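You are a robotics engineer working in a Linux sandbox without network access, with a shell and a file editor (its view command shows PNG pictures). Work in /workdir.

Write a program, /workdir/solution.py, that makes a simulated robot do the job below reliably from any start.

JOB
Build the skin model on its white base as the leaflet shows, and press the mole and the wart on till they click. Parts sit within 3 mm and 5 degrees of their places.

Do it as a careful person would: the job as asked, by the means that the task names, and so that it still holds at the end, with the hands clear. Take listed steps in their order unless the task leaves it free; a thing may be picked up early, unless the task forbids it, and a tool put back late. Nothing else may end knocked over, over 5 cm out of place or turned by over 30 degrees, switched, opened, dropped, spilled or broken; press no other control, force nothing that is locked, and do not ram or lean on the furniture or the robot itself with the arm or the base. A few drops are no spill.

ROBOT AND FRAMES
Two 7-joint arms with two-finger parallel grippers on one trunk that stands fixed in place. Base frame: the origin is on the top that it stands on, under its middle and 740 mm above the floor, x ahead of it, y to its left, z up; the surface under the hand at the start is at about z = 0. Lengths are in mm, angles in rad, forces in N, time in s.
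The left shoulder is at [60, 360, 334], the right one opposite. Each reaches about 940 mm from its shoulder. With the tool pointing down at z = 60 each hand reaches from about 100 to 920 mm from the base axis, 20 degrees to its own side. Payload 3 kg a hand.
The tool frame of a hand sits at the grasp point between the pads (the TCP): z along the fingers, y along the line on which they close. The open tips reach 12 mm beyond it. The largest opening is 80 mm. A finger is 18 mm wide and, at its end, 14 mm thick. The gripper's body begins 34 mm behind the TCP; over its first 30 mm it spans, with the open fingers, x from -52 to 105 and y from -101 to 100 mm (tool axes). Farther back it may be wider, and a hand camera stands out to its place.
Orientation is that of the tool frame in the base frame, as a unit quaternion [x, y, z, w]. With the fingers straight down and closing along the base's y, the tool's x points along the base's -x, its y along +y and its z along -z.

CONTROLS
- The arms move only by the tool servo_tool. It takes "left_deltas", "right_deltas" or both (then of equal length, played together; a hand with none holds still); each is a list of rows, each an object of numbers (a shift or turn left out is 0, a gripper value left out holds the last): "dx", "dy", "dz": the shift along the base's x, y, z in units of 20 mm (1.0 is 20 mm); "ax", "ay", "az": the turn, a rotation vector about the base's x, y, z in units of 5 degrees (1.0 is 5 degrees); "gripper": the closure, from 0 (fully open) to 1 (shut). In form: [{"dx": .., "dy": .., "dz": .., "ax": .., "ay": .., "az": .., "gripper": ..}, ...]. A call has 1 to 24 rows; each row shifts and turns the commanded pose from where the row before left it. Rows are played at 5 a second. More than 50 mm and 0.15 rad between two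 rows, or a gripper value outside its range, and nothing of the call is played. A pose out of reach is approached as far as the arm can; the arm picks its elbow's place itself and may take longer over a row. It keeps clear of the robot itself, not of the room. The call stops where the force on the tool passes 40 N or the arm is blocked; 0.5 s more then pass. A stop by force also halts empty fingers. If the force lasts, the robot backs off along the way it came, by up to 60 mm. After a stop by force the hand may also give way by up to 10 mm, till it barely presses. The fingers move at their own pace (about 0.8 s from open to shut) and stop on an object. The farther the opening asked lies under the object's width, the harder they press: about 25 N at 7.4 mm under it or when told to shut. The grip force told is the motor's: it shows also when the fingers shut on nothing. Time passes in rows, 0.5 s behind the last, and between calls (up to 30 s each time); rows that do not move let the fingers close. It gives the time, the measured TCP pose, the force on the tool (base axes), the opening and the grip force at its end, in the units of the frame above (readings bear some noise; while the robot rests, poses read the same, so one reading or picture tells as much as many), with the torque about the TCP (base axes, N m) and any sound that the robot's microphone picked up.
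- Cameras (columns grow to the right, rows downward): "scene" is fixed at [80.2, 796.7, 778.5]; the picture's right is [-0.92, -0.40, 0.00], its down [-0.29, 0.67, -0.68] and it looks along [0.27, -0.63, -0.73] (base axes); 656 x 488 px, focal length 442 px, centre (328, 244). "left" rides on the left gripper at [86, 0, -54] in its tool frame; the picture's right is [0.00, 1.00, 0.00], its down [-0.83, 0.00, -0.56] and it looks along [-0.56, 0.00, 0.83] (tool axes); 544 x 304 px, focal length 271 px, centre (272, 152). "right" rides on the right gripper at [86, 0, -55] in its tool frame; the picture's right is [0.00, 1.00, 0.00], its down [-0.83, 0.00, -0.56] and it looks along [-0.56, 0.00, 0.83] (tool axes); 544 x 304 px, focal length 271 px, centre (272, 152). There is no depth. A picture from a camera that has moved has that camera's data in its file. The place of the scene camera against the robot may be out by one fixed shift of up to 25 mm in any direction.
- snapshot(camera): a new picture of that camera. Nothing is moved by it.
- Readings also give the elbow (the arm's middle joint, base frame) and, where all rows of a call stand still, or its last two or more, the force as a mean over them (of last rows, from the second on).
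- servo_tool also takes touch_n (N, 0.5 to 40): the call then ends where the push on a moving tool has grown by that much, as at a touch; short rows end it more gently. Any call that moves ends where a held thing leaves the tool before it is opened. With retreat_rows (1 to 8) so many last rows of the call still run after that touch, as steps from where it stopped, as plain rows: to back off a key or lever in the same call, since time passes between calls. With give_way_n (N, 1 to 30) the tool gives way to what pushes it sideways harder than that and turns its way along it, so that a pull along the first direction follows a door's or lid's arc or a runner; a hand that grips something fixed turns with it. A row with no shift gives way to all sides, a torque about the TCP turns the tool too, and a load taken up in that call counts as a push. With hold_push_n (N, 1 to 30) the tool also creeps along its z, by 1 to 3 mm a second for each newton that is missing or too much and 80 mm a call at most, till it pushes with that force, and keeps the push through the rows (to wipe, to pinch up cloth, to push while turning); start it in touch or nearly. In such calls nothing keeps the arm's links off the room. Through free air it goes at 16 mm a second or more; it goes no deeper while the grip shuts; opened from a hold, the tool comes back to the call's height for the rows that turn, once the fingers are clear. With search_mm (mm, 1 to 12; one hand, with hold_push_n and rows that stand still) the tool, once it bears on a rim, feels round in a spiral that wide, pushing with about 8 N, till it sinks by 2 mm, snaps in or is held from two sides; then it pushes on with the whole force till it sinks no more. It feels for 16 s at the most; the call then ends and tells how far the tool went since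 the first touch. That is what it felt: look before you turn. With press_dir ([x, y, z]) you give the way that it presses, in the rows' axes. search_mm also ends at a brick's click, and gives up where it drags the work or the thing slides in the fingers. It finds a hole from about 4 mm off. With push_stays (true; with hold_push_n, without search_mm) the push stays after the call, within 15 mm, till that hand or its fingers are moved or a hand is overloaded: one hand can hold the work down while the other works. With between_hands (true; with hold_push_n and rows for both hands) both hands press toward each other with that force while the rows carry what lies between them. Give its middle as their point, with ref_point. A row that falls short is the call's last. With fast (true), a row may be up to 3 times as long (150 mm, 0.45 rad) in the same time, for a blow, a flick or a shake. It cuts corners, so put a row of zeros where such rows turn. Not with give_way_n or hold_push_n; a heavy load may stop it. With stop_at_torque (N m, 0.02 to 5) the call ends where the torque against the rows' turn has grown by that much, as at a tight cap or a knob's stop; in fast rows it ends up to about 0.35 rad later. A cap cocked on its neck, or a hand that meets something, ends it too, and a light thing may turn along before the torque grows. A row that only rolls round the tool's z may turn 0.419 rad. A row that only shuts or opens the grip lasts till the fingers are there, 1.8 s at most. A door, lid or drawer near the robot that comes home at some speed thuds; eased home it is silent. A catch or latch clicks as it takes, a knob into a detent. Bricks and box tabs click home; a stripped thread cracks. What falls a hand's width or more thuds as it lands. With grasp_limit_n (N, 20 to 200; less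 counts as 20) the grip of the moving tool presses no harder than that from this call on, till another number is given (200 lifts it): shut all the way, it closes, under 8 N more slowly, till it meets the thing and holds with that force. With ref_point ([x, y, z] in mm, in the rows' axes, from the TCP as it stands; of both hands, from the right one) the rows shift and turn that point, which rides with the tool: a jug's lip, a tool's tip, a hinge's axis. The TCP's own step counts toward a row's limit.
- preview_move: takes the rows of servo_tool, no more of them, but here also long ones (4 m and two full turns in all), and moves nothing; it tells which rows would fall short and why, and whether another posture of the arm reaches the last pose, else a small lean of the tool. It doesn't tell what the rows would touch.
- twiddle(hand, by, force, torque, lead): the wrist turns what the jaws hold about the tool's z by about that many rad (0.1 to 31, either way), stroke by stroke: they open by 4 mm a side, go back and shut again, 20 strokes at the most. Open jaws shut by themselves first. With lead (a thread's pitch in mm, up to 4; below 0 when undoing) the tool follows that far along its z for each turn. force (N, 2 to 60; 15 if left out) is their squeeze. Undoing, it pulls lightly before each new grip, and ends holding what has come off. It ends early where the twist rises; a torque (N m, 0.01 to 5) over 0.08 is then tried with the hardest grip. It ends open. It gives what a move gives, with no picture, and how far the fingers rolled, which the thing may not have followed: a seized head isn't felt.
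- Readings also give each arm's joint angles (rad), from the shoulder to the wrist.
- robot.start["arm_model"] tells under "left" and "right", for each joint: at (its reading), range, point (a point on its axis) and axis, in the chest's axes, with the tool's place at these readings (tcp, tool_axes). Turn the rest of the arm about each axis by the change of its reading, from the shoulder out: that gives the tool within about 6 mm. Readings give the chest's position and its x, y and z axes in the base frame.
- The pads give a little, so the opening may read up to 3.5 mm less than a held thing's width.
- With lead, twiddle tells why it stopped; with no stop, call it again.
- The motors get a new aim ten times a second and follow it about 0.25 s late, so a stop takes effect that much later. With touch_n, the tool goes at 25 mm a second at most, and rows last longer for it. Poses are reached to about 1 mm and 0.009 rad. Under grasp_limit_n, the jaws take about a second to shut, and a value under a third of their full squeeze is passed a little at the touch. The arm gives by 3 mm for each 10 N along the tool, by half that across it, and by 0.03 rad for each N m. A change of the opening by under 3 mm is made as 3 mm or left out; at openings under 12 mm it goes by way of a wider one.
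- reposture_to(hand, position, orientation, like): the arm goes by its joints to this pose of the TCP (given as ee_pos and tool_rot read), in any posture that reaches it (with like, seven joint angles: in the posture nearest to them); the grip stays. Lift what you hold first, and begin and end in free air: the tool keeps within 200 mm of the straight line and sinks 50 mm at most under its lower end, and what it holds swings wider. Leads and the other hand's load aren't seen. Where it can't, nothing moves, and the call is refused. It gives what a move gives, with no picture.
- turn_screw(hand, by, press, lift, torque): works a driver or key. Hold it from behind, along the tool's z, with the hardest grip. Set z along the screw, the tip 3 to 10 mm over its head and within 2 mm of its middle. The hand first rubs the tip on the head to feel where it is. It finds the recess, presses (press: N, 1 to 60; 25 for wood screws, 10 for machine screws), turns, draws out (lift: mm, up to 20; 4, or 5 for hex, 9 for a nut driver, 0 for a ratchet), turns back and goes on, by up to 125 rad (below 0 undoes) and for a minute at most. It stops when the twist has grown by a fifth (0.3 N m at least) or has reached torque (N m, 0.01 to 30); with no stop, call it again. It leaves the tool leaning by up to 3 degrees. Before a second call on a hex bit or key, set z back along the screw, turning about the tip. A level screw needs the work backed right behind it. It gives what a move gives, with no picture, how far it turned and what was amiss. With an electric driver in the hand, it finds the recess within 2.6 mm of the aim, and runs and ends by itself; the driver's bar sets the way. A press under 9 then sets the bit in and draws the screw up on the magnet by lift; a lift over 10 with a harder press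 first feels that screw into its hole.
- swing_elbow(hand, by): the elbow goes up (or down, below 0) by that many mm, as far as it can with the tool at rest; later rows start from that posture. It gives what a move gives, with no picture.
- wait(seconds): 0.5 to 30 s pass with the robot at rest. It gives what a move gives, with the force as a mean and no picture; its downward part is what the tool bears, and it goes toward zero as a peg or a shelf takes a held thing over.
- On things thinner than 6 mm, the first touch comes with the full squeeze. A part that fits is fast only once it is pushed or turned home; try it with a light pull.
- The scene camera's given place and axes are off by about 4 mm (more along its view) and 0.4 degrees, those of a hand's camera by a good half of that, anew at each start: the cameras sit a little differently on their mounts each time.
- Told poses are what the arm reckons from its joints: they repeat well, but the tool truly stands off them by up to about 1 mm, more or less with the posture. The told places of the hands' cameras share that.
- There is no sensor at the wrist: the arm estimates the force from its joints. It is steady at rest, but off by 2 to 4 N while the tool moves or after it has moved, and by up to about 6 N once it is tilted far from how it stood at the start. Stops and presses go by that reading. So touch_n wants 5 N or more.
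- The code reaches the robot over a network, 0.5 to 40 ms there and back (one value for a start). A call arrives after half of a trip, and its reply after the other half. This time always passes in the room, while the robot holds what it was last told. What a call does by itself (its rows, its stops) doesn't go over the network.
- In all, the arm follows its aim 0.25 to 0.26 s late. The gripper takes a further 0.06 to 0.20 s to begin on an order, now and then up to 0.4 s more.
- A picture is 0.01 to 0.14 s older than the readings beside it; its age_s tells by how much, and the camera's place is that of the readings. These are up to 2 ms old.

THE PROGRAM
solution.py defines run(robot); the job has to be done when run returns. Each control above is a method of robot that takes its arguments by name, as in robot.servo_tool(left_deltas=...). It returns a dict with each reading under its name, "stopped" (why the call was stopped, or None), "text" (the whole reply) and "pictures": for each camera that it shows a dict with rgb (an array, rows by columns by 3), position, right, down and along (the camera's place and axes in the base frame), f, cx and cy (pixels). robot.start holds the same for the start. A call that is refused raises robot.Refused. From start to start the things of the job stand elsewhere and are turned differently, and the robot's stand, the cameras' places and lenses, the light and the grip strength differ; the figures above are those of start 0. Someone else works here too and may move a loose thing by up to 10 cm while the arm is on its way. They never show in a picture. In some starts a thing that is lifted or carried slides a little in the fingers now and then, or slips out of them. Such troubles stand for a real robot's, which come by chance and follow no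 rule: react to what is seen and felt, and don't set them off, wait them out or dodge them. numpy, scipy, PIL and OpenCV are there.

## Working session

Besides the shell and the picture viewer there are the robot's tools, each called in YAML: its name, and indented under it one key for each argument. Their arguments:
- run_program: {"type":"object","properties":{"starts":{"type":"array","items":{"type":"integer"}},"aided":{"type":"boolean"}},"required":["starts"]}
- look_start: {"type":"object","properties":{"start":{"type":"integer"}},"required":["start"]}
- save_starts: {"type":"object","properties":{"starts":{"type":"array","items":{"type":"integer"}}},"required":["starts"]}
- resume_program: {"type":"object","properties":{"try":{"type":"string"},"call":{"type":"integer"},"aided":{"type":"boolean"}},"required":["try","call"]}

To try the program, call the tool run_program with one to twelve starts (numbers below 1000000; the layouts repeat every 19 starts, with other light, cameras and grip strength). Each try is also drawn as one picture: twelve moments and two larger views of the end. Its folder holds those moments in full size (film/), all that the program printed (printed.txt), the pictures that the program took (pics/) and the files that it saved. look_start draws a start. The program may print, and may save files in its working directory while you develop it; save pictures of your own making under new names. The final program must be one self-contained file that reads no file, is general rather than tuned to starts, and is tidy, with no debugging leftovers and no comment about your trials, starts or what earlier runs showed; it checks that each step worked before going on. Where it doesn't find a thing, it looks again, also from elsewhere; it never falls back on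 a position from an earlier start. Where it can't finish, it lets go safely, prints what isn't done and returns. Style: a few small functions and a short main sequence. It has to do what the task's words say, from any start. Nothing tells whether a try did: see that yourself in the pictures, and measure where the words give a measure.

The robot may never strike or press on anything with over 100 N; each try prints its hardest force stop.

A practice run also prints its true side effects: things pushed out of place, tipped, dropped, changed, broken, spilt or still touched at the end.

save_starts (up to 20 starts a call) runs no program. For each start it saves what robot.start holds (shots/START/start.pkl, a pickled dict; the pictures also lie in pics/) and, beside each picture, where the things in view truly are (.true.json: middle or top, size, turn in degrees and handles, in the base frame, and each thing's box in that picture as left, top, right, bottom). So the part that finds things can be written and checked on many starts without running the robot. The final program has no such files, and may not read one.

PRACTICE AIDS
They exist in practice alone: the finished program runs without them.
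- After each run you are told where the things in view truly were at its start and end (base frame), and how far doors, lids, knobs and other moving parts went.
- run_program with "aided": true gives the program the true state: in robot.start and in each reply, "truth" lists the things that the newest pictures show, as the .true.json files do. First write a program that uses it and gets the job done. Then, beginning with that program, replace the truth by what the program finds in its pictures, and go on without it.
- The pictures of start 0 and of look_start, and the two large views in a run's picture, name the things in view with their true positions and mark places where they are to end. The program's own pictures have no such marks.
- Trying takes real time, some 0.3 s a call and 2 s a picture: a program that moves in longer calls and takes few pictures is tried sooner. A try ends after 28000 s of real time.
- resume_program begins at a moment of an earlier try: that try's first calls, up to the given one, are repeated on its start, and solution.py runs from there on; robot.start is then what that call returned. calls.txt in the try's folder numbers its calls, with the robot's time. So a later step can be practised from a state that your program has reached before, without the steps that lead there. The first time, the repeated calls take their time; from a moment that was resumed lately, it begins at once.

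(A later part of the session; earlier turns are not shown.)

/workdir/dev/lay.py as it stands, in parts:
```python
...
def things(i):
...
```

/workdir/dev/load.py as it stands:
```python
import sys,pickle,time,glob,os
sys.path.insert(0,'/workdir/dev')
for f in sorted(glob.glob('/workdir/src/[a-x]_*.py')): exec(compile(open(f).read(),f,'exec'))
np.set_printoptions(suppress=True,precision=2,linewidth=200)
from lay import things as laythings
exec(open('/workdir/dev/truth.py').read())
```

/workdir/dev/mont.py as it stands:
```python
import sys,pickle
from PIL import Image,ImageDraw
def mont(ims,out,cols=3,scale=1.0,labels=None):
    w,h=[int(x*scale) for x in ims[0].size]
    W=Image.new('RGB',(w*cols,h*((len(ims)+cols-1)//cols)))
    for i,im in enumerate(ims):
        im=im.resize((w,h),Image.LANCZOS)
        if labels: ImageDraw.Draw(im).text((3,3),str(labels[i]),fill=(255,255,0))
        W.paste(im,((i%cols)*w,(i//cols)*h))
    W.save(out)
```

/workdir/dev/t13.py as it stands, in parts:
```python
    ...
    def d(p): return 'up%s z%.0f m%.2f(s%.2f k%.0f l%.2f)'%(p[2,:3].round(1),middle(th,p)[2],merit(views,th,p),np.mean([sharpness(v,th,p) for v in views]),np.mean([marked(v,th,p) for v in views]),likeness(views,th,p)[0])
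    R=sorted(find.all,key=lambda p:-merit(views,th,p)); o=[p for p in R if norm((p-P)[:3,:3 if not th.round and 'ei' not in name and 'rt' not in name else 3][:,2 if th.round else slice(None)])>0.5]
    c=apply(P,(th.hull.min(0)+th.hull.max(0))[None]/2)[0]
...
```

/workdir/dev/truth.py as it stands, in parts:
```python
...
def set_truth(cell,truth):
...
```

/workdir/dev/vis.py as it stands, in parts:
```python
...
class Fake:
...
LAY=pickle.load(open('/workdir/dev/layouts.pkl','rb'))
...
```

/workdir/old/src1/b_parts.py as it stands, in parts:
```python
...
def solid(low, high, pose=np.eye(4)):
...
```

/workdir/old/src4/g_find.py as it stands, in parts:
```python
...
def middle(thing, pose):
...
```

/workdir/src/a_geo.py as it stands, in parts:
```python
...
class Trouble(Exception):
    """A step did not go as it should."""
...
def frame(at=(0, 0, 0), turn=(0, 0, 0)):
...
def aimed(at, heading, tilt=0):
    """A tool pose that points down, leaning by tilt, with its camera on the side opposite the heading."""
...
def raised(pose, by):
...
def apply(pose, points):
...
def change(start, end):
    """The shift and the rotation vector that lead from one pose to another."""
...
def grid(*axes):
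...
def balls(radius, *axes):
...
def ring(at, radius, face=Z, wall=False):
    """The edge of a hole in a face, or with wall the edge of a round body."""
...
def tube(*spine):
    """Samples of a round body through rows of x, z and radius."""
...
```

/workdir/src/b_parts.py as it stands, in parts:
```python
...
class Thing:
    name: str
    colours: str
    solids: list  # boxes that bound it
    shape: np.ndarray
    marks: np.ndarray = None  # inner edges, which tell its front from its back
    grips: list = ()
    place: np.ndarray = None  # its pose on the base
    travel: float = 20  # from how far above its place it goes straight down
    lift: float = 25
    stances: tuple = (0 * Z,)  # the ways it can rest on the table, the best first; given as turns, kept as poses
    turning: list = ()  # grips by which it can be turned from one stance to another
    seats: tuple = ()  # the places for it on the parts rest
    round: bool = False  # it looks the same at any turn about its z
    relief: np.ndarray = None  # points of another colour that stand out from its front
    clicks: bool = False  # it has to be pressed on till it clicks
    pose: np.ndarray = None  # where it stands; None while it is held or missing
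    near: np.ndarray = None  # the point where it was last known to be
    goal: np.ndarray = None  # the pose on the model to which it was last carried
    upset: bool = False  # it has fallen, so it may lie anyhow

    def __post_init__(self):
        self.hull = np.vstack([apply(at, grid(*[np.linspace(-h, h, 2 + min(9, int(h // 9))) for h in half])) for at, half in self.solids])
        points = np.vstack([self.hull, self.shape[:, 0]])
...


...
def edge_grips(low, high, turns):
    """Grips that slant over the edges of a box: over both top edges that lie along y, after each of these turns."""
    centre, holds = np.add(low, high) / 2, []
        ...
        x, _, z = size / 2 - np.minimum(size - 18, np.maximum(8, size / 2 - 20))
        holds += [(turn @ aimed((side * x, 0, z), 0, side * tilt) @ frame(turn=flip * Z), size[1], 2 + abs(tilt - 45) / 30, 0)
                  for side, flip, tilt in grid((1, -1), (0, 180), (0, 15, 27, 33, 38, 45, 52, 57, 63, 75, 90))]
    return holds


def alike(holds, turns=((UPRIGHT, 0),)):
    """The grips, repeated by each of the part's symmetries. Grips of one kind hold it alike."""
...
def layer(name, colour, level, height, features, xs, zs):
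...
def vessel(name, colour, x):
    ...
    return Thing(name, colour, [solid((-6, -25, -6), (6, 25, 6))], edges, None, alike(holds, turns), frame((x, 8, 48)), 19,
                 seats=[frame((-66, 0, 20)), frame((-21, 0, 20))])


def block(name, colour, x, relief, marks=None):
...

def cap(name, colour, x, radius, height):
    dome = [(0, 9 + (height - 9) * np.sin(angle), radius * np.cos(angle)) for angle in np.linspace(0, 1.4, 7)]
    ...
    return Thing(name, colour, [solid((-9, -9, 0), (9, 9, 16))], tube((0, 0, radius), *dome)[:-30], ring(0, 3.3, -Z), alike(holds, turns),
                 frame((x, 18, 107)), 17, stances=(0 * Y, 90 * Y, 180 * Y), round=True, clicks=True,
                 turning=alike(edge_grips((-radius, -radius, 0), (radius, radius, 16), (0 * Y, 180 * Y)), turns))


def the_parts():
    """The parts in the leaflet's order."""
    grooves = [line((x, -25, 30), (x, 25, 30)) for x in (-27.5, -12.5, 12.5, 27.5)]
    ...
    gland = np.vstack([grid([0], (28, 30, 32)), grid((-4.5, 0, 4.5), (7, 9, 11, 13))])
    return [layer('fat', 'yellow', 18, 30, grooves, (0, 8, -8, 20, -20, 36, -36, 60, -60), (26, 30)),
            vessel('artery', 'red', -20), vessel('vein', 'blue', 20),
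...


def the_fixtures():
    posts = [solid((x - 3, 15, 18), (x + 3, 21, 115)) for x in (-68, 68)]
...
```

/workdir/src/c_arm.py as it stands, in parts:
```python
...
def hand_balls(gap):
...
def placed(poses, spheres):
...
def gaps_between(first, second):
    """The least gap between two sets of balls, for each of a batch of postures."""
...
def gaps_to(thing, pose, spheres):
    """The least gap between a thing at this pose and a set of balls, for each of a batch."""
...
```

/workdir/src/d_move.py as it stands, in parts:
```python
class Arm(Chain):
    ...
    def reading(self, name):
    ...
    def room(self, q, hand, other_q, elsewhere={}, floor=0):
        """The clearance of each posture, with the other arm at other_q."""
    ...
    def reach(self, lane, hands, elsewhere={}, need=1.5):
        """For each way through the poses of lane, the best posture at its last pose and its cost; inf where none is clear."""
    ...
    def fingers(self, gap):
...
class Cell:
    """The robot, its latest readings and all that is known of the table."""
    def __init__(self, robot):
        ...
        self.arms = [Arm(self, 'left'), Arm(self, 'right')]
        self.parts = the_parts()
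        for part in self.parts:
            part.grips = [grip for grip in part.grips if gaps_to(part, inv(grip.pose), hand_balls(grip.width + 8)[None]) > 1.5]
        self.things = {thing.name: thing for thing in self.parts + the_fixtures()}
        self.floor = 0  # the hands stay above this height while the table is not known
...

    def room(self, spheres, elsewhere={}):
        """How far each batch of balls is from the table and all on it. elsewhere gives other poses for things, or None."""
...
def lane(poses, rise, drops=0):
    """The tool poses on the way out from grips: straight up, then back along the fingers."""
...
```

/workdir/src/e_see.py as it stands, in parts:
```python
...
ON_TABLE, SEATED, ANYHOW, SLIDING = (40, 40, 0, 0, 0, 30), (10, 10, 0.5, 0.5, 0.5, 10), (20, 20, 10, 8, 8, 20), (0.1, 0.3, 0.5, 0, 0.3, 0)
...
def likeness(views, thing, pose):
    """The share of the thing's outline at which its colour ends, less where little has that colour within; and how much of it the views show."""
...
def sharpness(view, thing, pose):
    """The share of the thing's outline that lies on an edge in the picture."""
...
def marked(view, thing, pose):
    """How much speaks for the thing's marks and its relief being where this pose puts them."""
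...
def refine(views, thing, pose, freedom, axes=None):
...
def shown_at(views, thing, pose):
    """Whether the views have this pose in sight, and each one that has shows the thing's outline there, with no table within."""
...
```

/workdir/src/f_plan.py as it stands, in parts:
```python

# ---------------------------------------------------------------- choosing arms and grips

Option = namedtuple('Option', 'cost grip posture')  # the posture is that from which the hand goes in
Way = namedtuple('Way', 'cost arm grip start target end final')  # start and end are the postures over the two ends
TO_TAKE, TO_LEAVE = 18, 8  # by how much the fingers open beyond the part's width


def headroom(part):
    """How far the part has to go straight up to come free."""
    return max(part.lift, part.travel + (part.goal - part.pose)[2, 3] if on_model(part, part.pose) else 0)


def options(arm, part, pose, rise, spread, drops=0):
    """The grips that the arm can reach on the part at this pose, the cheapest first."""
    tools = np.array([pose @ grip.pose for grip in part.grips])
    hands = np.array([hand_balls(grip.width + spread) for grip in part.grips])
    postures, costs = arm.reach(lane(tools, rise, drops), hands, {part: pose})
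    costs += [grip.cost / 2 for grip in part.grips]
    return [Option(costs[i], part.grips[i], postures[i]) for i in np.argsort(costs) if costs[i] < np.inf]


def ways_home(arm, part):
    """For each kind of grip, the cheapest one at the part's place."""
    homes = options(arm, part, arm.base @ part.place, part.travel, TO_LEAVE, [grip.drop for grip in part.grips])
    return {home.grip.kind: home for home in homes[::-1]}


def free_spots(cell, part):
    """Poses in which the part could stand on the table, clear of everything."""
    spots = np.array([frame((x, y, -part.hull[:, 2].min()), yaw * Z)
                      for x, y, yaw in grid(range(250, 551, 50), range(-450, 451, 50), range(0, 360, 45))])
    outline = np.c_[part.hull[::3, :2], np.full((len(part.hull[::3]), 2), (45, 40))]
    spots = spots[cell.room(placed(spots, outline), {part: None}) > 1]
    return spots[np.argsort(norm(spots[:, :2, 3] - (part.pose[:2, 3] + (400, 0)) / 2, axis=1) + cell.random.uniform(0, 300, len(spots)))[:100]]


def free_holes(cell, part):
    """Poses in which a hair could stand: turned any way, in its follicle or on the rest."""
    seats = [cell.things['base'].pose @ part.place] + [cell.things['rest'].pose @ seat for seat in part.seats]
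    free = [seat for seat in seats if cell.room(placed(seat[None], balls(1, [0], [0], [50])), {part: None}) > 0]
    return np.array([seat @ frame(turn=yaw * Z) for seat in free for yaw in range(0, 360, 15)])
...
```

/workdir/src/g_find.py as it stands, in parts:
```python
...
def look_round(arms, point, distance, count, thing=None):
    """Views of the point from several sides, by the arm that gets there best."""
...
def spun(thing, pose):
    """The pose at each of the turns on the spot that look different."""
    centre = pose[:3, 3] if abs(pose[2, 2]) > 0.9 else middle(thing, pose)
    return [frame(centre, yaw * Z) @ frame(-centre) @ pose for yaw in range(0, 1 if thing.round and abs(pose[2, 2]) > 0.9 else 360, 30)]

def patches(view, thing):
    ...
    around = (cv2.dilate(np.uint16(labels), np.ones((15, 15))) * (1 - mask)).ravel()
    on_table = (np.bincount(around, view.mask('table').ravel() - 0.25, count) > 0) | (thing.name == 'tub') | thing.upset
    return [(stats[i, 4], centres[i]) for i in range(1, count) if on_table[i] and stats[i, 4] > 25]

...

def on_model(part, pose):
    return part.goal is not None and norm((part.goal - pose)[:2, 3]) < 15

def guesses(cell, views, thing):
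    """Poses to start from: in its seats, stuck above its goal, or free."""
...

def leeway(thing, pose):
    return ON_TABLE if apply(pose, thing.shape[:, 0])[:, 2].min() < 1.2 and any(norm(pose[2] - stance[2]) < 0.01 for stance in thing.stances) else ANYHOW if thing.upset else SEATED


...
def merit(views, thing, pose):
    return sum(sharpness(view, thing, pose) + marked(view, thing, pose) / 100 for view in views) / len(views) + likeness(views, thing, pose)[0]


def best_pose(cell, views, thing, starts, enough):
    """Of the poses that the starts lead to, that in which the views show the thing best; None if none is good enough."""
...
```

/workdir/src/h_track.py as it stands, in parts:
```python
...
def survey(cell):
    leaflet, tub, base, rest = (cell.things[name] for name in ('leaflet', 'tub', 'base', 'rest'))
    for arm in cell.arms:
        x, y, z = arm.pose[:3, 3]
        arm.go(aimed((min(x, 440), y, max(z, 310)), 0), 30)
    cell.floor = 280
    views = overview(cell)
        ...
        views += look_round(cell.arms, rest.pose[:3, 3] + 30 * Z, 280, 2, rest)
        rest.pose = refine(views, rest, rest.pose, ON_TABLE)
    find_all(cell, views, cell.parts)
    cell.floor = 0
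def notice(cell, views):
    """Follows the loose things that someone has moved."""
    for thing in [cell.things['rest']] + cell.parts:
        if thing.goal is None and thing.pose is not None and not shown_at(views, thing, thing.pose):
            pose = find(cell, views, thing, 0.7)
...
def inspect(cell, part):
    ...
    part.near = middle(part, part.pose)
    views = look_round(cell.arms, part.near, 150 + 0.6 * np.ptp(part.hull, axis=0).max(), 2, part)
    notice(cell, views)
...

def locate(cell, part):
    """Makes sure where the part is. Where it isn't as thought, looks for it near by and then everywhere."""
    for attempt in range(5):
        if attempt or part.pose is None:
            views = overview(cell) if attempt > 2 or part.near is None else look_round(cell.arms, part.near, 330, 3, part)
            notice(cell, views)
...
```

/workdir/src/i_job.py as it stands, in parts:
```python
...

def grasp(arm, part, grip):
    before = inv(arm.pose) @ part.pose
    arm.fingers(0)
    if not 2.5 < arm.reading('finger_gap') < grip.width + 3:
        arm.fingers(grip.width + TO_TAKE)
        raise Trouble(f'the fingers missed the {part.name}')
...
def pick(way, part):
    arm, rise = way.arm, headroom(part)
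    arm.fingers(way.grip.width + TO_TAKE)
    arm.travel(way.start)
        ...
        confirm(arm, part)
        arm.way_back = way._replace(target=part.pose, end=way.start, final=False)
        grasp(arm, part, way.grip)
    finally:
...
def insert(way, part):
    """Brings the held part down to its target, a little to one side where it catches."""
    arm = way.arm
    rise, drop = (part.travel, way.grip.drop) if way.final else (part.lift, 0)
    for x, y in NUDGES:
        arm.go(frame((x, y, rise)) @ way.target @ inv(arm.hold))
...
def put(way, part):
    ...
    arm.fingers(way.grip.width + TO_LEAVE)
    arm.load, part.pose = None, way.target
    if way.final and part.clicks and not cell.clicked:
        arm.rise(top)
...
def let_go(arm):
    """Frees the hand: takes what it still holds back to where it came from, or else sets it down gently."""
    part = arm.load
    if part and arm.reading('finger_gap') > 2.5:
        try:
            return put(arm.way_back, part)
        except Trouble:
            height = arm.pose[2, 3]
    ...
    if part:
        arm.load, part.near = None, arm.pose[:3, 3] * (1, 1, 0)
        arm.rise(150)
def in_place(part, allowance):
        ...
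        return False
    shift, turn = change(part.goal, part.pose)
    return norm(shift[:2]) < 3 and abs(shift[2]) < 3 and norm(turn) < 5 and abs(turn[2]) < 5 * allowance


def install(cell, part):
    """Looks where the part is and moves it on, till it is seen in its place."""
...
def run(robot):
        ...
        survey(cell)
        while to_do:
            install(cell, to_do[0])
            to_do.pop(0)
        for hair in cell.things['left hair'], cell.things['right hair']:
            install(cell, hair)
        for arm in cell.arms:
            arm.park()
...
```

```bash
cd /workdir && python - <<'EOF'
def rep(a,b):
    global s
    assert s.count(a)>=1,a
    s=s.replace(a,b)
p='src/b_parts.py'; s=open(p).read()
rep(s[s.index('def cap('):s.index('def the_parts(')],'''def cap(name, colour, x):
    dome = [(0, 9.5 + 6.8 * np.sin(angle), 10.8 * np.cos(angle)) for angle in np.linspace(0, 1.4, 7)]
    holds = grips([(0, 0, 14), (0, 0, 17), (0, 0, 20)], [0], 22) + grips([(4, 0, 18)], [0], 22, 1, [55])
    turns = [(frame(turn=yaw * Z), 0) for yaw in range(0, 360, 15)]
    return Thing(name, colour, [solid((-9, -9, 0), (9, 9, 16))], tube((0, 0, 10.8), *dome)[:-30], ring(0, 3.3, -Z), alike(holds, turns),
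                 frame((x, 18, 107)), 17, stances=(0 * Y, 90 * Y, 180 * Y), axis=Z, clicks=True,
                 turning=alike(edge_grips((-11, -11, 0), (11, 11, 16), (0 * Y, 180 * Y)), turns))


''')
rep("    round: bool = False  # it looks the same at any turn about its z\n","    axis: np.ndarray = None  # it looks the same at any turn about this\n")
rep("round=True","axis=Z")
rep("seats=[frame((-66, 0, 20)), frame((-21, 0, 20))])","seats=[frame((-66, 0, 20)), frame((-21, 0, 20))], axis=Y)")
rep("""        holds += [(turn @ aimed((side * x, 0, z), 0, side * tilt) @ frame(turn=flip * Z), size[1], 2 + abs(tilt - 45) / 30, 0)
                  for side, flip, tilt in grid((1, -1), (0, 180), (0, 15, 27, 33, 38, 45, 52, 57, 63, 75, 90))]
""","""        for side, flip, tilt in grid((1, -1), (0, 180), (0, 15, 27, 33, 38, 45, 52, 57, 63, 75, 90)):
            at = side * x * min(1, tilt / 27), 0, z * min(1, (90 - tilt) / 27)
            holds.append((turn @ aimed(at, 0, side * tilt) @ frame(turn=flip * Z), size[1], 2 + abs(tilt - 45) / 30, 0))
""")
rep(s[s.index("    return [layer('fat'"):s.index('def the_fixtures')],'''    return [[layer('fat', 'yellow', 18, 30, grooves, (0, 8, -8, 20, -20, 36, -36, 60, -60), (26, 30))],
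            [vessel('artery', 'red', -20), vessel('vein', 'blue', 20)],
            [layer('dermis', 'pink', 48, 44, pockets, (20, -20, 62, -62), (34, 42))],
            [block('left follicle', 'purple', -40, *follicle), block('gland', 'teal', 0, gland), block('right follicle', 'purple', 40, *follicle)],
            [layer('skin', 'orange beige', 92, 14, pores, (0, 20, -20, 40, -40, 60, -60), (14.5, 17.5, 20))],
            [hair('left hair', -40), hair('right hair', 40), cap('mole', 'brown', -68), cap('wart', 'beige', 68)]]


''')
rep('''def the_parts():
    """The parts in the leaflet's order."""''','''def the_storeys():
    """The parts in the leaflet's order, storey by storey."""''')
open(p,'w').write(s)

p='src/d_move.py'; s=open(p).read()
rep("""        self.parts = the_parts()
        for part in self.parts:
            part.grips = [grip for grip in part.grips if gaps_to(part, inv(grip.pose), hand_balls(grip.width + 8)[None]) > 1.5]
""","""        self.storeys = the_storeys()
        self.parts = sum(self.storeys, [])
        for part in self.parts:
            part.grips, part.turning = ([grip for grip in grips if gaps_to(part, inv(grip.pose), hand_balls(grip.width + 7)[None]) > 1.5]
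                                        for grips in (part.grips, part.turning))
""")
open(p,'w').write(s)

open('src/f_plan.py','w').write('''

# ---------------------------------------------------------------- choosing arms and grips

Option = namedtuple('Option', 'cost grip posture')  # the posture is that from which the hand goes in
Way = namedtuple('Way', 'cost arm grip spread start target end drop final')  # start and end are the postures over the two ends
TO_LEAVE = 8  # by how much the fingers open beyond the part's width to let it go; to take it, by the way's spread


def headroom(cell, part):
    """How far the part has to go straight up to come free."""
    x, y, _ = np.abs(apply(inv(cell.things['base'].pose), middle(part, part.pose)[None])[0])
    return max(part.lift, part.travel + (part.place - part.pose)[2, 3] if x < 105 and y < 50 else 0)


def options(arm, part, grips, pose, rise, spread, drops=0):
    """For each kind of grip, the best one that the arm can reach on the part at this pose; the cheapest kinds first."""
    tools, hands = pose @ np.array([grip.pose for grip in grips]), np.array([hand_balls(grip.width + spread) for grip in grips])
    postures, costs = arm.reach(lane(tools, rise, drops), hands, {part: pose})
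    costs, best = costs + [grip.cost / 2 for grip in grips], {}
    for i in np.argsort(costs)[:np.isfinite(costs).sum()]:
        best.setdefault(grips[i].kind, Option(costs[i], grips[i], postures[i]))
    return best


def free_spots(cell, part, stance):
    """Poses in which the part could have this stance on the table, clear of everything."""
    stance = frame(-middle(part, stance) * (1, 1, 0)) @ stance
    spots = np.array([frame((x, y, 0), yaw * Z) for x, y, yaw in grid(range(250, 551, 50), range(-450, 451, 50), range(0, 360, 45))])
    outline = np.c_[apply(stance, part.hull)[::3, :2], np.full((len(part.hull[::3]), 2), (45, 40))]
    spots = spots[cell.room(placed(spots, outline), {part: None}) > 1]
    return spots[np.argsort(norm(spots[:, :2, 3] - (part.pose[:2, 3] + (400, 0)) / 2, axis=1) + cell.random.uniform(0, 300, len(spots)))[:100]] @ stance


def free_holes(cell, part):
    """Poses in which a hair could stand: turned any way, in its follicle or on the rest."""
    base, rest = cell.things['base'].pose, cell.things['rest'].pose
    seats = [base @ part.place] + [rest @ seat for seat in part.seats if rest is not None]
    free = [seat for seat in seats if cell.room(placed(seat[None], balls(1, [0], [0], [50])), {part: None}) > 0]
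    return np.array([seat @ frame(turn=yaw * Z) for seat in free for yaw in range(0, 360, 15)])


def stages(cell, part):
    """Sets of poses in which the part could be set down on its way, the most upright first; and whether they are in holes."""
    if part.stances[0][2, 2] < 0.5:
        yield free_holes(cell, part), True
    yield from ((free_spots(cell, part, stance), False) for stance in part.stances if stance[2, 2] > part.pose[2, 2] - 0.5)


def stage_costs(arm, part, spots, choices, spread, in_holes=False):
    """For each spot, the best of these options: its cost, the option and its posture."""
    tools = (spots[:, None] @ np.array([choice.grip.pose for choice in choices])).reshape(-1, 4, 4)
    hands = np.tile([hand_balls(choice.grip.width + spread) for choice in choices], (len(spots), 1, 1))
    postures, costs = arm.reach(lane(tools, part.lift, [choice.grip.drop * in_holes for choice in choices] * len(spots)), hands, {part: None})
    costs = costs.reshape(len(spots), -1) + [choice.cost for choice in choices]
    best = costs.argmin(1)
    return costs.min(1), [choices[i] for i in best], postures.reshape(len(spots), -1, 7)[np.arange(len(spots)), best]


def clear_of_table(part, pose, ups):
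    """Of the options' kinds, grips by which the part can be held at this pose without the hand meeting the table."""
    fitting = {}
    for grip in sorted((grip for grip in part.grips + part.turning if grip.kind in ups), key=lambda grip: -grip.cost):
        hand = placed((pose @ grip.pose)[None], hand_balls(grip.width + TO_LEAVE))[0]
        if (hand[:, 2] - hand[:, 3]).min() > 1:
            fitting[grip.kind] = ups[grip.kind]._replace(grip=grip)
    return sorted(fitting.values(), key=lambda option: option.cost)


def relays(cell, part, ups, homes, spread, spots, in_holes):
    """Ways to set the part down at one of the spots; if upright, where one of the arms can take it on to its place."""
    count, onward = 600 // len(spots), None
    for arm in cell.arms:
        if downs := clear_of_table(part, spots[0], ups[arm])[:count]:
            if onward is None:
                onward = [stage_costs(taker, part, spots, list(homes[taker].values())[:count], 18)[0] for taker in cell.arms if homes[taker]]
                onward = np.min(onward, 0, initial=np.inf) if spots[0, 2, 2] > 0.5 else 0
            costs, best, postures = stage_costs(arm, part, raised(spots, 1), downs, TO_LEAVE, in_holes)
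            i = np.argmin(costs + onward)
            up, down = ups[arm][best[i].grip.kind], best[i].grip
            yield Way((costs + onward)[i], arm, up.grip, spread, up.posture, spots[i] @ down.pose @ inv(up.grip.pose), postures[i], down.drop * in_holes, False)


def ways(cell, part, spread):
    grips, drops = part.grips + part.turning * part.upset, [grip.drop for grip in part.grips]
    ups = {arm: options(arm, part, grips, part.pose, headroom(cell, part), spread) for arm in cell.arms}
    homes = {arm: options(arm, part, part.grips, arm.base @ part.place, part.travel, TO_LEAVE, drops) for arm in cell.arms}
    found = [Way(up.cost + home.cost, arm, up.grip, spread, up.posture, arm.base @ part.place @ home.grip.pose @ inv(up.grip.pose), home.posture, up.grip.drop, True)
             for arm in cell.arms for kind, up in ups[arm].items() if (home := homes[arm].get(kind))]
    for spots, in_holes in [] if any(way.cost < 9 for way in found) else stages(cell, part):
        found += [way for way in relays(cell, part, ups, homes, spread, spots, in_holes) if way.cost < np.inf] if len(spots) else []
        if found:
            break
    return found


def choose(cell, part):
    """The best way to bring the part to its place, or at least nearer to it."""
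    for cell.effort, spread in (0, 18), (25, 18), (25, 7):
        found = ways(cell, part, spread)
        cell.effort = 0
        if found:
            return min(found, key=lambda way: way.cost)
    raise Trouble(f'no way to bring the {part.name} to its place')
''')

p='src/g_find.py'; s=open(p).read()
rep("""    return [frame(centre, yaw * Z) @ frame(-centre) @ pose for yaw in range(0, 1 if thing.round and abs(pose[2, 2]) > 0.9 else 360, 30)]""",
"""    alike_all_round = thing.axis is not None and abs(pose[2, :3] @ thing.axis) > 0.9
    return [pose] if alike_all_round else [frame(centre, yaw * Z) @ frame(-centre) @ pose for yaw in range(0, 360, 30)]""")
rep(s[s.index('def on_model('):s.index('def guesses(')],'')
rep("""    return ON_TABLE if apply(pose, thing.shape[:, 0])[:, 2].min() < 1.2 and any(norm(pose[2] - stance[2]) < 0.01 for stance in thing.stances) else ANYHOW if thing.upset else SEATED
""","""    return ON_TABLE if on_table(thing, pose) else ANYHOW if thing.upset else SEATED
""")
rep("def leeway(",'''def on_table(thing, pose):
    """Whether the pose is one of the thing's stances."""
    heights = np.sort(apply(np.array([pose, *thing.stances]), thing.shape[:, 0])[..., 2])
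    return thing.name == 'leaflet' or np.abs(heights[1:] - heights[0]).max(1).min() < 0.3


def leeway(''')
rep("""    return sum(sharpness(view, thing, pose) + marked(view, thing, pose) / 100 for view in views) / len(views) + likeness(views, thing, pose)[0]
""","""    details = np.mean([sharpness(view, thing, pose) + marked(view, thing, pose) / 100 for view in views])
    return details + likeness(views, thing, pose)[0] + 0.08 * on_table(thing, pose)
""")
rep("    on_table = (np.bincount","    free = (np.bincount"); rep("if on_table[i] and","if free[i] and")
open(p,'w').write(s)

p='src/h_track.py'; s=open(p).read()
rep(s[s.index("    views = look_round(cell.arms, part.near, 150"):s.index("def locate(")],'''    views = look_round(cell.arms, part.near, 150 + 0.6 * np.ptp(part.hull, axis=0).max(), 4 if part.upset else 2, part)
    notice(cell, views)
    starts = spun(part, part.pose) if part.goal is None else [part.pose]
    pose = best_pose(cell, views, part, starts + (guesses(cell, views, part) if part.upset else []), 0.35)
    part.pose = part.pose if pose is None else pose
    return pose is not None and len(views) > 1 and norm(middle(part, pose) - part.near) < 50 and shown_at(views, part, pose)


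''')
rep("""        if attempt or part.pose is None:
""","""        part.upset |= attempt > 1
        if attempt or part.pose is None:
""")
rep("""        rest.pose = refine(views, rest, rest.pose, ON_TABLE)
""","""        rest.pose = best_pose(cell, views, rest, spun(rest, rest.pose), 0)
""")
rep("if thing.goal is None and thing.pose is not None and not shown_at","if thing.goal is None and thing.pose is not None and not thing.upset and not shown_at")
open(p,'w').write(s)

p='src/i_job.py'; s=open(p).read()
rep("""def grasp(arm, part, grip):
    before = inv(arm.pose) @ part.pose
""","""def grasp(way, part):
    arm, grip, before = way.arm, way.grip, inv(way.arm.pose) @ part.pose
""")
rep("arm.fingers(grip.width + TO_TAKE)","arm.fingers(grip.width + way.spread)")
rep("arm.fingers(way.grip.width + TO_TAKE)","arm.fingers(way.grip.width + way.spread)")
rep("arm, rise = way.arm, headroom(part)","arm, rise = way.arm, headroom(way.arm.cell, part)")
rep("end=way.start, final=False)","end=way.start, drop=0, final=False)")
rep("grasp(arm, part, way.grip)","grasp(way, part)")
rep("""    arm = way.arm
    rise, drop = (part.travel, way.grip.drop) if way.final else (part.lift, 0)
""","""    arm, drop, rise = way.arm, way.drop, headroom(way.arm.cell, part, way.target)
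""")
rep("headroom(way.arm.cell, part)","headroom(way.arm.cell, part, part.pose)")
rep("    arm.load, part.pose = None, way.target\n","    arm.load, part.pose, part.upset = None, way.target, part.upset and not way.final\n")
rep("""    part = arm.load
    if part and arm.reading('finger_gap') > 2.5:
""","""    part = arm.load
    if part:
        arm.fingers(0)
    if part and arm.reading('finger_gap') > 2.5:
""")
rep("arm.load, part.near = None, arm.pose[:3, 3] * (1, 1, 0)","arm.load, part.near, part.upset = None, arm.pose[:3, 3] * (1, 1, 0), True")
rep("""    shift, turn = change(part.goal, part.pose)
""","""    shift, turn = change(part.goal, part.pose)
    if part.axis is not None:
        turn = np.degrees(np.cross(part.goal[:3, :3] @ part.axis, part.pose[:3, :3] @ part.axis))
""")
rep("""            for arm in cell.arms:
                let_go(arm)
            if""","""            for arm in cell.arms:
                arm.setbacks += [arm.pose] * ('left the tool' not in str(trouble))
                let_go(arm)
            if""")
rep("""        while to_do:
            install(cell, to_do[0])
            to_do.pop(0)
        for hair in cell.things['left hair'], cell.things['right hair']:
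            install(cell, hair)
""","""        for storey in cell.storeys:
            for part in storey:
                install(cell, part)
                to_do.remove(part)
            for part in storey[:-1]:
                if not part.clicks:
                    install(cell, part)
""")
open(p,'w').write(s)
p='src/f_plan.py'; s=open(p).read()
rep('''def headroom(cell, part):
    """How far the part has to go straight up to come free."""
    x, y, _ = np.abs(apply(inv(cell.things['base'].pose), middle(part, part.pose)[None])[0])
    return max(part.lift, part.travel + (part.place - part.pose)[2, 3] if x < 105 and y < 50 else 0)
''','''def headroom(cell, part, pose):
    """How far the part has to go straight up to come free from this pose."""
    x, y, _ = np.abs(apply(inv(cell.things['base'].pose), middle(part, pose)[None])[0])
    return part.travel + max(0, (part.place - pose)[2, 3]) if x < 105 and y < 50 else part.lift
''')
rep("headroom(cell, part), spread)","headroom(cell, part, part.pose), spread)")
open(p,'w').write(s)
EOF
sed -i 's/th.round/th.clicks/g' dev/t13.py
cat > dev/plan4.py <<'EOF'
# offline: recover from every stance at random places
exec(open('/workdir/dev/vis.py').read())
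names=sys.argv[2].split(','); rng=np.random.default_rng(int(sys.argv[3]) if len(sys.argv)>3 else 0)
for n in map(int,sys.argv[1].split(',')):
    cell=Cell(Fake(n)); set_truth(cell,LAY[n]); base=cell.things['base'].pose
    for a in cell.arms: a.base=base; cell.now[a.side+'_joint angles']=a.parked
    for p in cell.parts:
        if p.pose is not None and any(k in p.name for k in names):
          home=p.pose[:3,3]
          for si,st in enumerate(p.stances):
            if st[2,2]>.5: continue
            while 1:
                c=home+(base[:3,3]-home)*rng.uniform(0,1)+rng.normal(0,60,3); P=frame(c*(1,1,0),rng.uniform(0,360)*Z)@frame(-middle(p,st)*(1,1,0))@st
                H=np.pad(p.hull,((0,0),(0,1))); H=placed(P[None],H); H[...,2]+=.5
                if cell.room(H,{p:None})>0.01 and min(gaps_between(H,a.stand) for a in cell.arms)>0: break
            p.pose=P; p.upset=True; s=f'{n} {p.name} st{si} {c[:2].round()}'; t0=time.time()
            for k in range(5):
                try: w=choose(cell,p)
                except Trouble as e: s+=' NONE'; break
                tl=lambda T:np.degrees(np.arccos(-T[2,2]))*np.sign(T[2,0])
                s+=' | %s%s %.1f %d>%d'%(w.arm.side[0],'!'*(w.spread<10),w.cost,tl(p.pose@w.grip.pose),tl(w.target@w.grip.pose))
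                if w.final: break
                s+=' up%s z%d'%(w.target[2,:3].round().astype(int),w.target[2,3]); p.pose=w.target
            print(s,'%.0fs'%(time.time()-t0),flush=True)
        p.pose=base@p.place
EOF
export OMP_NUM_THREADS=1; (python dev/plan4.py 3 skin,gland,hair,mole > /tmp/a.txt 2>&1 ) & python dev/plan4.py 15 dermis,'left foll',hair,wart > /tmp/b.txt 2>&1; wait; cat /tmp/a.txt /tmp/b.txt | cut -c1-200
```

```text
3 gland st1 [301. 205.] | l 3.4 38>38 up[-1  0  0] z14 | l 3.0 45>45 up[-1  0  0] z14 | l 3.0 45>45 up[-1  0  0] z14 | l 3.0 45>45 up[-1  0  0] z14 | l 3.0 45>45 up[-1  0  0] z14 19s
3 gland st2 [362. 135.] | l 3.0 45>45 up[1 0 0] z14 | l 3.0 45>45 up[1 0 0] z14 | l 3.0 45>45 up[1 0 0] z14 | l 3.0 45>45 up[1 0 0] z14 | l 3.0 45>45 up[1 0 0] z14 18s
/workdir/dev/plan4.py:20: RuntimeWarning: invalid value encountered in arccos
  tl=lambda T:np.degrees(np.arccos(-T[2,2]))*np.sign(T[2,0])
Traceback (most recent call last):
  File "/workdir/dev/plan4.py", line 21, in <module>
    s+=' | %s%s %.1f %d>%d'%(w.arm.side[0],'!'*(w.spread<10),w.cost,tl(p.pose@w.grip.pose),tl(w.target@w.grip.pose))
       ~~~~~~~~~~~~~~~~~~~~^~~~~~~~~~~~~~~~~~~~~~~~~~~~~~~~~~~~~~~~~~~~~~~~~~~~~~~~~~~~~~~~~~~~~~~~~~~~~~~~~~~~~~~~~
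ValueError: cannot convert float NaN to integer
15 dermis st1 [270.  71.] | l 5.4 90>0 up[0 0 1] z0 | r 3.7 0>0 10s
15 dermis st2 [206.  55.] | r 5.3 78>-11 1s
15 dermis st3 [314.   3.] | r 3.0 -27>63 up[-1  0  0] z80 | r 4.8 90>0 5s
15 dermis st4 [204.  63.] | r 3.1 26>-63 up[-1  0  0] z80 | r 5.7 78>-11 3s
15 dermis st5 [206.  95.] | l 2.9 -38>52 up[-1  0  0] z80 | r 12.7 -45>45 up[0 0 1] z0 | r 3.8 0>0 11s
/workdir/dev/plan4.py:20: RuntimeWarning: invalid value encountered in arccos
  tl=lambda T:np.degrees(np.arccos(-T[2,2]))*np.sign(T[2,0])
Traceback (most recent call last):
  File "/workdir/dev/plan4.py", line 21, in <module>
    s+=' | %s%s %.1f %d>%d'%(w.arm.side[0],'!'*(w.spread<10),w.cost,tl(p.pose@w.grip.pose),tl(w.target@w.grip.pose))
       ~~~~~~~~~~~~~~~~~~~~^~~~~~~~~~~~~~~~~~~~~~~~~~~~~~~~~~~~~~~~~~~~~~~~~~~~~~~~~~~~~~~~~~~~~~~~~~~~~~~~~~~~~~~~~
ValueError: cannot convert float NaN to integer
```

```bash
cd /workdir && sed -i 's/np.arccos(-T\[2,2\])/np.arccos(np.clip(-T[2,2],-1,1))/' dev/plan4.py && cat > /tmp/x.py <<'EOF'
exec(open('/workdir/dev/vis.py').read())
for t in (-45,-40,-38,-35,-33,-30,-27,-15,0,15,27,45,50,52,55,57,60,63,66):
    h=placed(aimed((0,0,0),0,t)[None],hand_balls(40))[0]; z=h[:,2]-h[:,3]; print(t,'%.1f'%z.min(),hand_balls(40)[z.argmin()])
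EOF
python /tmp/x.py; ls dev/*.py | tr '\n' ' '; grep -n "52\b" /workdir/dev/e9.py | head
```

```text
-45 -37.7 [ 93.   0. -68.  20.]
-40 -27.7 [ 93.   0. -68.  20.]
-38 -23.7 [ 93.   0. -68.  20.]
-35 -17.6 [ 93.   0. -68.  20.]
-33 -13.6 [ 93.   0. -68.  20.]
-30 -12.8 [  3. -27.   5.   7.]
-27 -12.8 [  3. -27.   5.   7.]
-15 -12.6 [  3. -27.   5.   7.]
0 -12.0 [ -3. -27.   5.   7.]
15 -12.6 [ -3. -27.   5.   7.]
27 -12.8 [ -3. -27.   5.   7.]
45 -12.7 [ -3. -27.   5.   7.]
50 -12.5 [ -3. -27.   5.   7.]
52 -12.4 [ -3. -27.   5.   7.]
55 -12.6 [-40.  -8. -56.  12.]
57 -15.0 [-40.  -8. -56.  12.]
60 -18.6 [-40.  -8. -56.  12.]
63 -22.2 [-40.  -8. -56.  12.]
66 -25.8 [-40.  -8. -56.  12.]
dev/ba.py dev/ba1.py dev/c1.py dev/d2.py dev/d3.py dev/diag.py dev/draw.py dev/drops.py dev/e1.py dev/e10.py dev/e11.py dev/e2.py dev/e3.py dev/e4.py dev/e5.py dev/e6.py dev/e7.py dev/e8.py dev/e9.py dev/kin0.py dev/lay.py dev/lib0.py dev/load.py dev/m1.py dev/m2.py dev/mklay.py dev/mont.py dev/plan1.py dev/plan2.py dev/plan3.py dev/plan4.py dev/rect.py dev/sc.py dev/sc2.py dev/sc3.py dev/show.py dev/t1.py dev/t10.py dev/t11.py dev/t12.py dev/t13.py dev/t2.py dev/t3.py dev/t4.py dev/t5.py dev/t6.py dev/t7.py dev/t8.py dev/t9.py dev/tri.py dev/truth.py dev/vis.py dev/x_prev.py dev/x_rep.py dev/z1.py dev/z_dbg.py 
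```

```bash
cd /workdir && cat > /tmp/x.py <<'EOF'
exec(open('/workdir/dev/vis.py').read())
n=3; cell=Cell(Fake(n)); set_truth(cell,LAY[n]); base=cell.things['base'].pose
for a in cell.arms: a.base=base; cell.now[a.side+'_joint angles']=a.parked
p=cell.things['gland']; p.upset=True; p.pose=frame((400,400,0),20*Z)@p.stances[1]; arm=cell.arms[0]
tl=lambda T:int(round(np.degrees(np.arccos(np.clip(-T[2,2],-1,1)))*np.sign(T[2,0])))
print(len(p.grips),len(p.turning))
ups=options(arm,p,p.grips+p.turning,p.pose,25,18); print([(tl(p.pose@o.grip.pose),tl(o.grip.pose),round(o.cost,1)) for o in ups.values()])
spots=free_spots(cell,p,p.stances[0]); d=clear_of_table(p,spots[0],ups); print([(tl(p.pose@o.grip.pose),tl(o.grip.pose),round(o.cost,1)) for o in d])
for o in d: print(np.isfinite(stage_costs(arm,p,raised(spots,1),[o],8)[0]).sum())
EOF
python /tmp/x.py | sed 's/np.float64//g'
```

```text
64 264
[(45, -45, (2.1)), (52, -38, (2.2)), (38, -52, (2.2)), (33, -57, (2.3)), (27, -63, (2.4)), (15, -75, (2.6)), (38, -90, (2.6)), (57, -33, (2.6)), (-33, 57, (2.7)), (-27, 63, (2.7)), (33, -90, (2.7)), (45, -90, (2.7)), (45, -90, (2.7)), (27, -90, (2.8)), (52, -90, (2.8)), (38, -90, (2.9)), (-15, 75, (2.9)), (33, -90, (2.9)), (27, -90, (3.0)), (15, -90, (3.0)), (15, -90, (3.1)), (0, -90, (3.2)), (0, -90, (3.2)), (-15, -90, (3.3)), (0, -90, (3.3)), (0, -90, (3.3)), (57, -90, (3.3)), (0, 90, (3.4)), (0, 90, (3.4)), (0, 90, (3.5)), (0, -90, (3.5)), (-27, -90, (3.7)), (-33, -90, (4.2)), (-27, 90, (4.5)), (-15, -105, (4.5)), (-15, 90, (4.6)), (15, 105, (5.0)), (-33, 90, (7.6))]
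[(52, -38, (2.2)), (57, -33, (2.6)), (-33, 57, (2.7)), (-27, 63, (2.7))]
39
42
32
26
```

```bash
cd /workdir && cat >> /tmp/x.py <<'EOF'
for q in cell.parts[:5]: q.pose=base@q.place
homes={a:options(a,p,p.grips,a.base@p.place,p.travel,8,[g.drop for g in p.grips]) for a in cell.arms}; print([len(h) for h in homes.values()])
U={a:options(a,p,p.grips+p.turning,p.pose,25,18) for a in cell.arms}
for spots,ih in stages(cell,p): print(spots[0][2],len(spots),[w.cost for w in relays(cell,p,U,homes,18,spots,ih)])
EOF
python /tmp/x.py | sed 's/np.float64//g' | tail -7
```

```text
26
[18, 18]
[0. 0. 1. 0.] 100 [(6.02190694390457)]
[-1.   0.   0.  14.3] 100 [(2.996854897354362), (3.7124608130815595)]
[ 1.   0.   0.  14.3] 100 []
[ 0.   1.   0.  11.5] 100 [(4.928969198495006)]
[ 0.   -1.    0.    8.25] 100 [(9.372565429712223), (7.694780078563676)]
```

```bash
cd /workdir && cat >> /tmp/x.py <<'EOF'
print([(w.cost,w.target[2]) for w in ways(cell,p,18)])
for k in range(2):
    w=choose(cell,p); print(w.cost,w.target[2],w.final,w.target[:2,3]); p.pose=w.target
EOF
python /tmp/x.py | sed 's/np.float64//g' | tail -3; python dev/plan4.py 3 gland 2>&1 | cut -c1-150
```

```text
[((5.994384587016775), array([-0.,  0.,  1.,  0.]))]
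5.994384587016775 [-0.  0.  1.  0.] False [450. 100.]
2.8515337374313816 [ 0.  0.  1. 58.] True [272.15  50.  ]
3 gland st1 [301. 205.] | l 3.4 38>38 up[-1  0  0] z14 | l 3.0 45>45 up[-1  0  0] z14 | l 3.0 45>45 up[-1  0  0] z14 | l 3.0 45>45 up[-1  0  0] z14 | 
3 gland st2 [362. 135.] | l 3.0 45>45 up[1 0 0] z14 | l 3.0 45>45 up[1 0 0] z14 | l 3.0 45>45 up[1 0 0] z14 | l 3.0 45>45 up[1 0 0] z14 | l 3.0 45>45 
3 gland st3 [317. 296.] | l 7.4 57>-32 up[0 0 1] z0 | r 2.9 0>0 6s
3 gland st4 [286. 193.] | r 4.8 -32>57 up[-1  0  0] z14 | r 3.3 45>45 up[-1  0  0] z14 | l 3.0 45>45 up[-1  0  0] z14 | l 3.0 45>45 up[-1  0  0] z14 |
3 gland st5 [298. 264.] | l 3.9 -32>57 up[-1  0  0] z14 | l 2.9 45>45 up[-1  0  0] z14 | l 2.9 45>45 up[-1  0  0] z14 | l 2.9 45>45 up[-1  0  0] z14 |
```

```bash
cd /workdir && cat >> /tmp/x.py <<'EOF'
p.pose=frame((301,205,0),20*Z)@p.stances[1]
for k in range(3):
    ups=options(arm,p,p.grips+p.turning,p.pose,25,18); spots=free_spots(cell,p,p.stances[0]); d=clear_of_table(p,spots[0],ups)
    print(p.pose[:3],len(ups),[(tl(p.pose@o.grip.pose),tl(o.grip.pose),round(o.cost,1)) for o in d])
    w=choose(cell,p); print(w.cost,w.target[2],w.final,w.target[:2,3]); p.pose=w.target
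EOF
python /tmp/x.py | sed 's/np.float64//g' | tail -12; grep -n "0.5" dev/plan4.py | cut -c1-120
```

```text
2.8515337374313816 [ 0.  0.  1. 58.] True [272.15  50.  ]
[[  0.    -0.34   0.94 301.  ]
 [  0.     0.94   0.34 205.  ]
 [ -1.     0.     0.    14.3 ]] 7 [(-27, 63, (3.3))]
7.391954177464825 [-0. -0.  1.  0.] False [ 350. -200.]
[[  -0.71    0.71   -0.    350.  ]
 [  -0.71   -0.71   -0.   -200.  ]
 [  -0.     -0.      1.      0.  ]] 91 [(0, 0, (1.0)), (0, 0, (1.1)), (0, 0, (1.2)), (0, 0, (1.3)), (12, 12, (1.3)), (0, 0, (1.5)), (12, 12, (1.5)), (-12, -12, (1.5)), (-12, -12, (1.6)), (-12, -12, (1.6)), (0, 0, (1.7)), (-12, -12, (1.7)), (12, 12, (1.7)), (24, 24, (1.8)), (12, 12, (1.8)), (12, 12, (1.9)), (24, 24, (2.0)), (-12, -12, (2.0)), (-23, -23, (2.1)), (0, 0, (2.1)), (-23, -23, (2.1)), (-12, -12, (2.1)), (-23, -23, (2.2)), (-23, -23, (2.2)), (12, 12, (2.2)), (35, 35, (2.3)), (24, 24, (2.3)), (33, 33, (2.3)), (24, 24, (2.4)), (27, 27, (2.4)), (35, 35, (2.4)), (15, 15, (2.5)), (45, 45, (2.5)), (38, 38, (2.5)), (24, 24, (2.5)), (-33, -33, (2.5)), (33, 33, (2.5)), (38, 38, (2.6)), (-23, -23, (2.6)), (27, 27, (2.6)), (0, 0, (2.6)), (-33, -33, (2.6)), (12, 12, (2.6)), (-23, -23, (2.6)), (52, 52, (2.6)), (-33, -33, (2.6)), (33, 33, (2.6)), (-27, -27, (2.6)), (-15, -15, (2.7)), (-12, -12, (2.7)), (-33, -33, (2.7)), (12, 12, (2.7)), (15, 15, (2.7)), (57, 57, (2.7)), (0, 0, (2.7)), (-27, -27, (2.7)), (-15, -15, (2.7)), (27, 27, (2.7)), (-27, -27, (2.8)), (15, 15, (2.8)), (0, 0, (2.8)), (-15, -15, (2.8)), (35, 35, (2.8)), (-33, -33, (2.8)), (24, 24, (2.9)), (15, 15, (2.9)), (27, 27, (2.9)), (0, 0, (3.0)), (-33, -33, (3.0)), (24, 24, (3.1)), (33, 33, (3.1)), (-12, -12, (3.1)), (-33, -33, (3.1)), (35, 35, (3.2)), (-23, -23, (3.2)), (24, 24, (3.2)), (35, 35, (3.3)), (0, 0, (3.3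)), (-33, -33, (3.3)), (-15, -15, (3.5)), (35, 35, (3.5)), (35, 35, (3.6)), (-33, -33, (3.6)), (38, 38, (3.7)), (63, 63, (3.7)), (35, 35, (3.8)), (45, 45, (4.0)), (45, 45, (4.4)), (-23, -23, (4.7)), (-33, -33, (4.8)), (-38, -38, (5.3))]
3.160841641538393 [ 0.  0.  1. 58.] True [272.15  50.  ]
[[  0.     1.     0.   272.15]
 [ -1.     0.     0.    50.  ]
 [  0.     0.     1.    58.  ]] 0 []Traceback (most recent call last):
  File "/tmp/x.py", line 21, in <module>
    w=choose(cell,p); print(w.cost,w.target[2],w.final,w.target[:2,3]); p.pose=w.target
  File "/workdir/src/f_plan.py", line 104, in choose
    raise Trouble(f'no way to bring the {part.name} to its place')
Trouble: no way to bring the gland to its place
```

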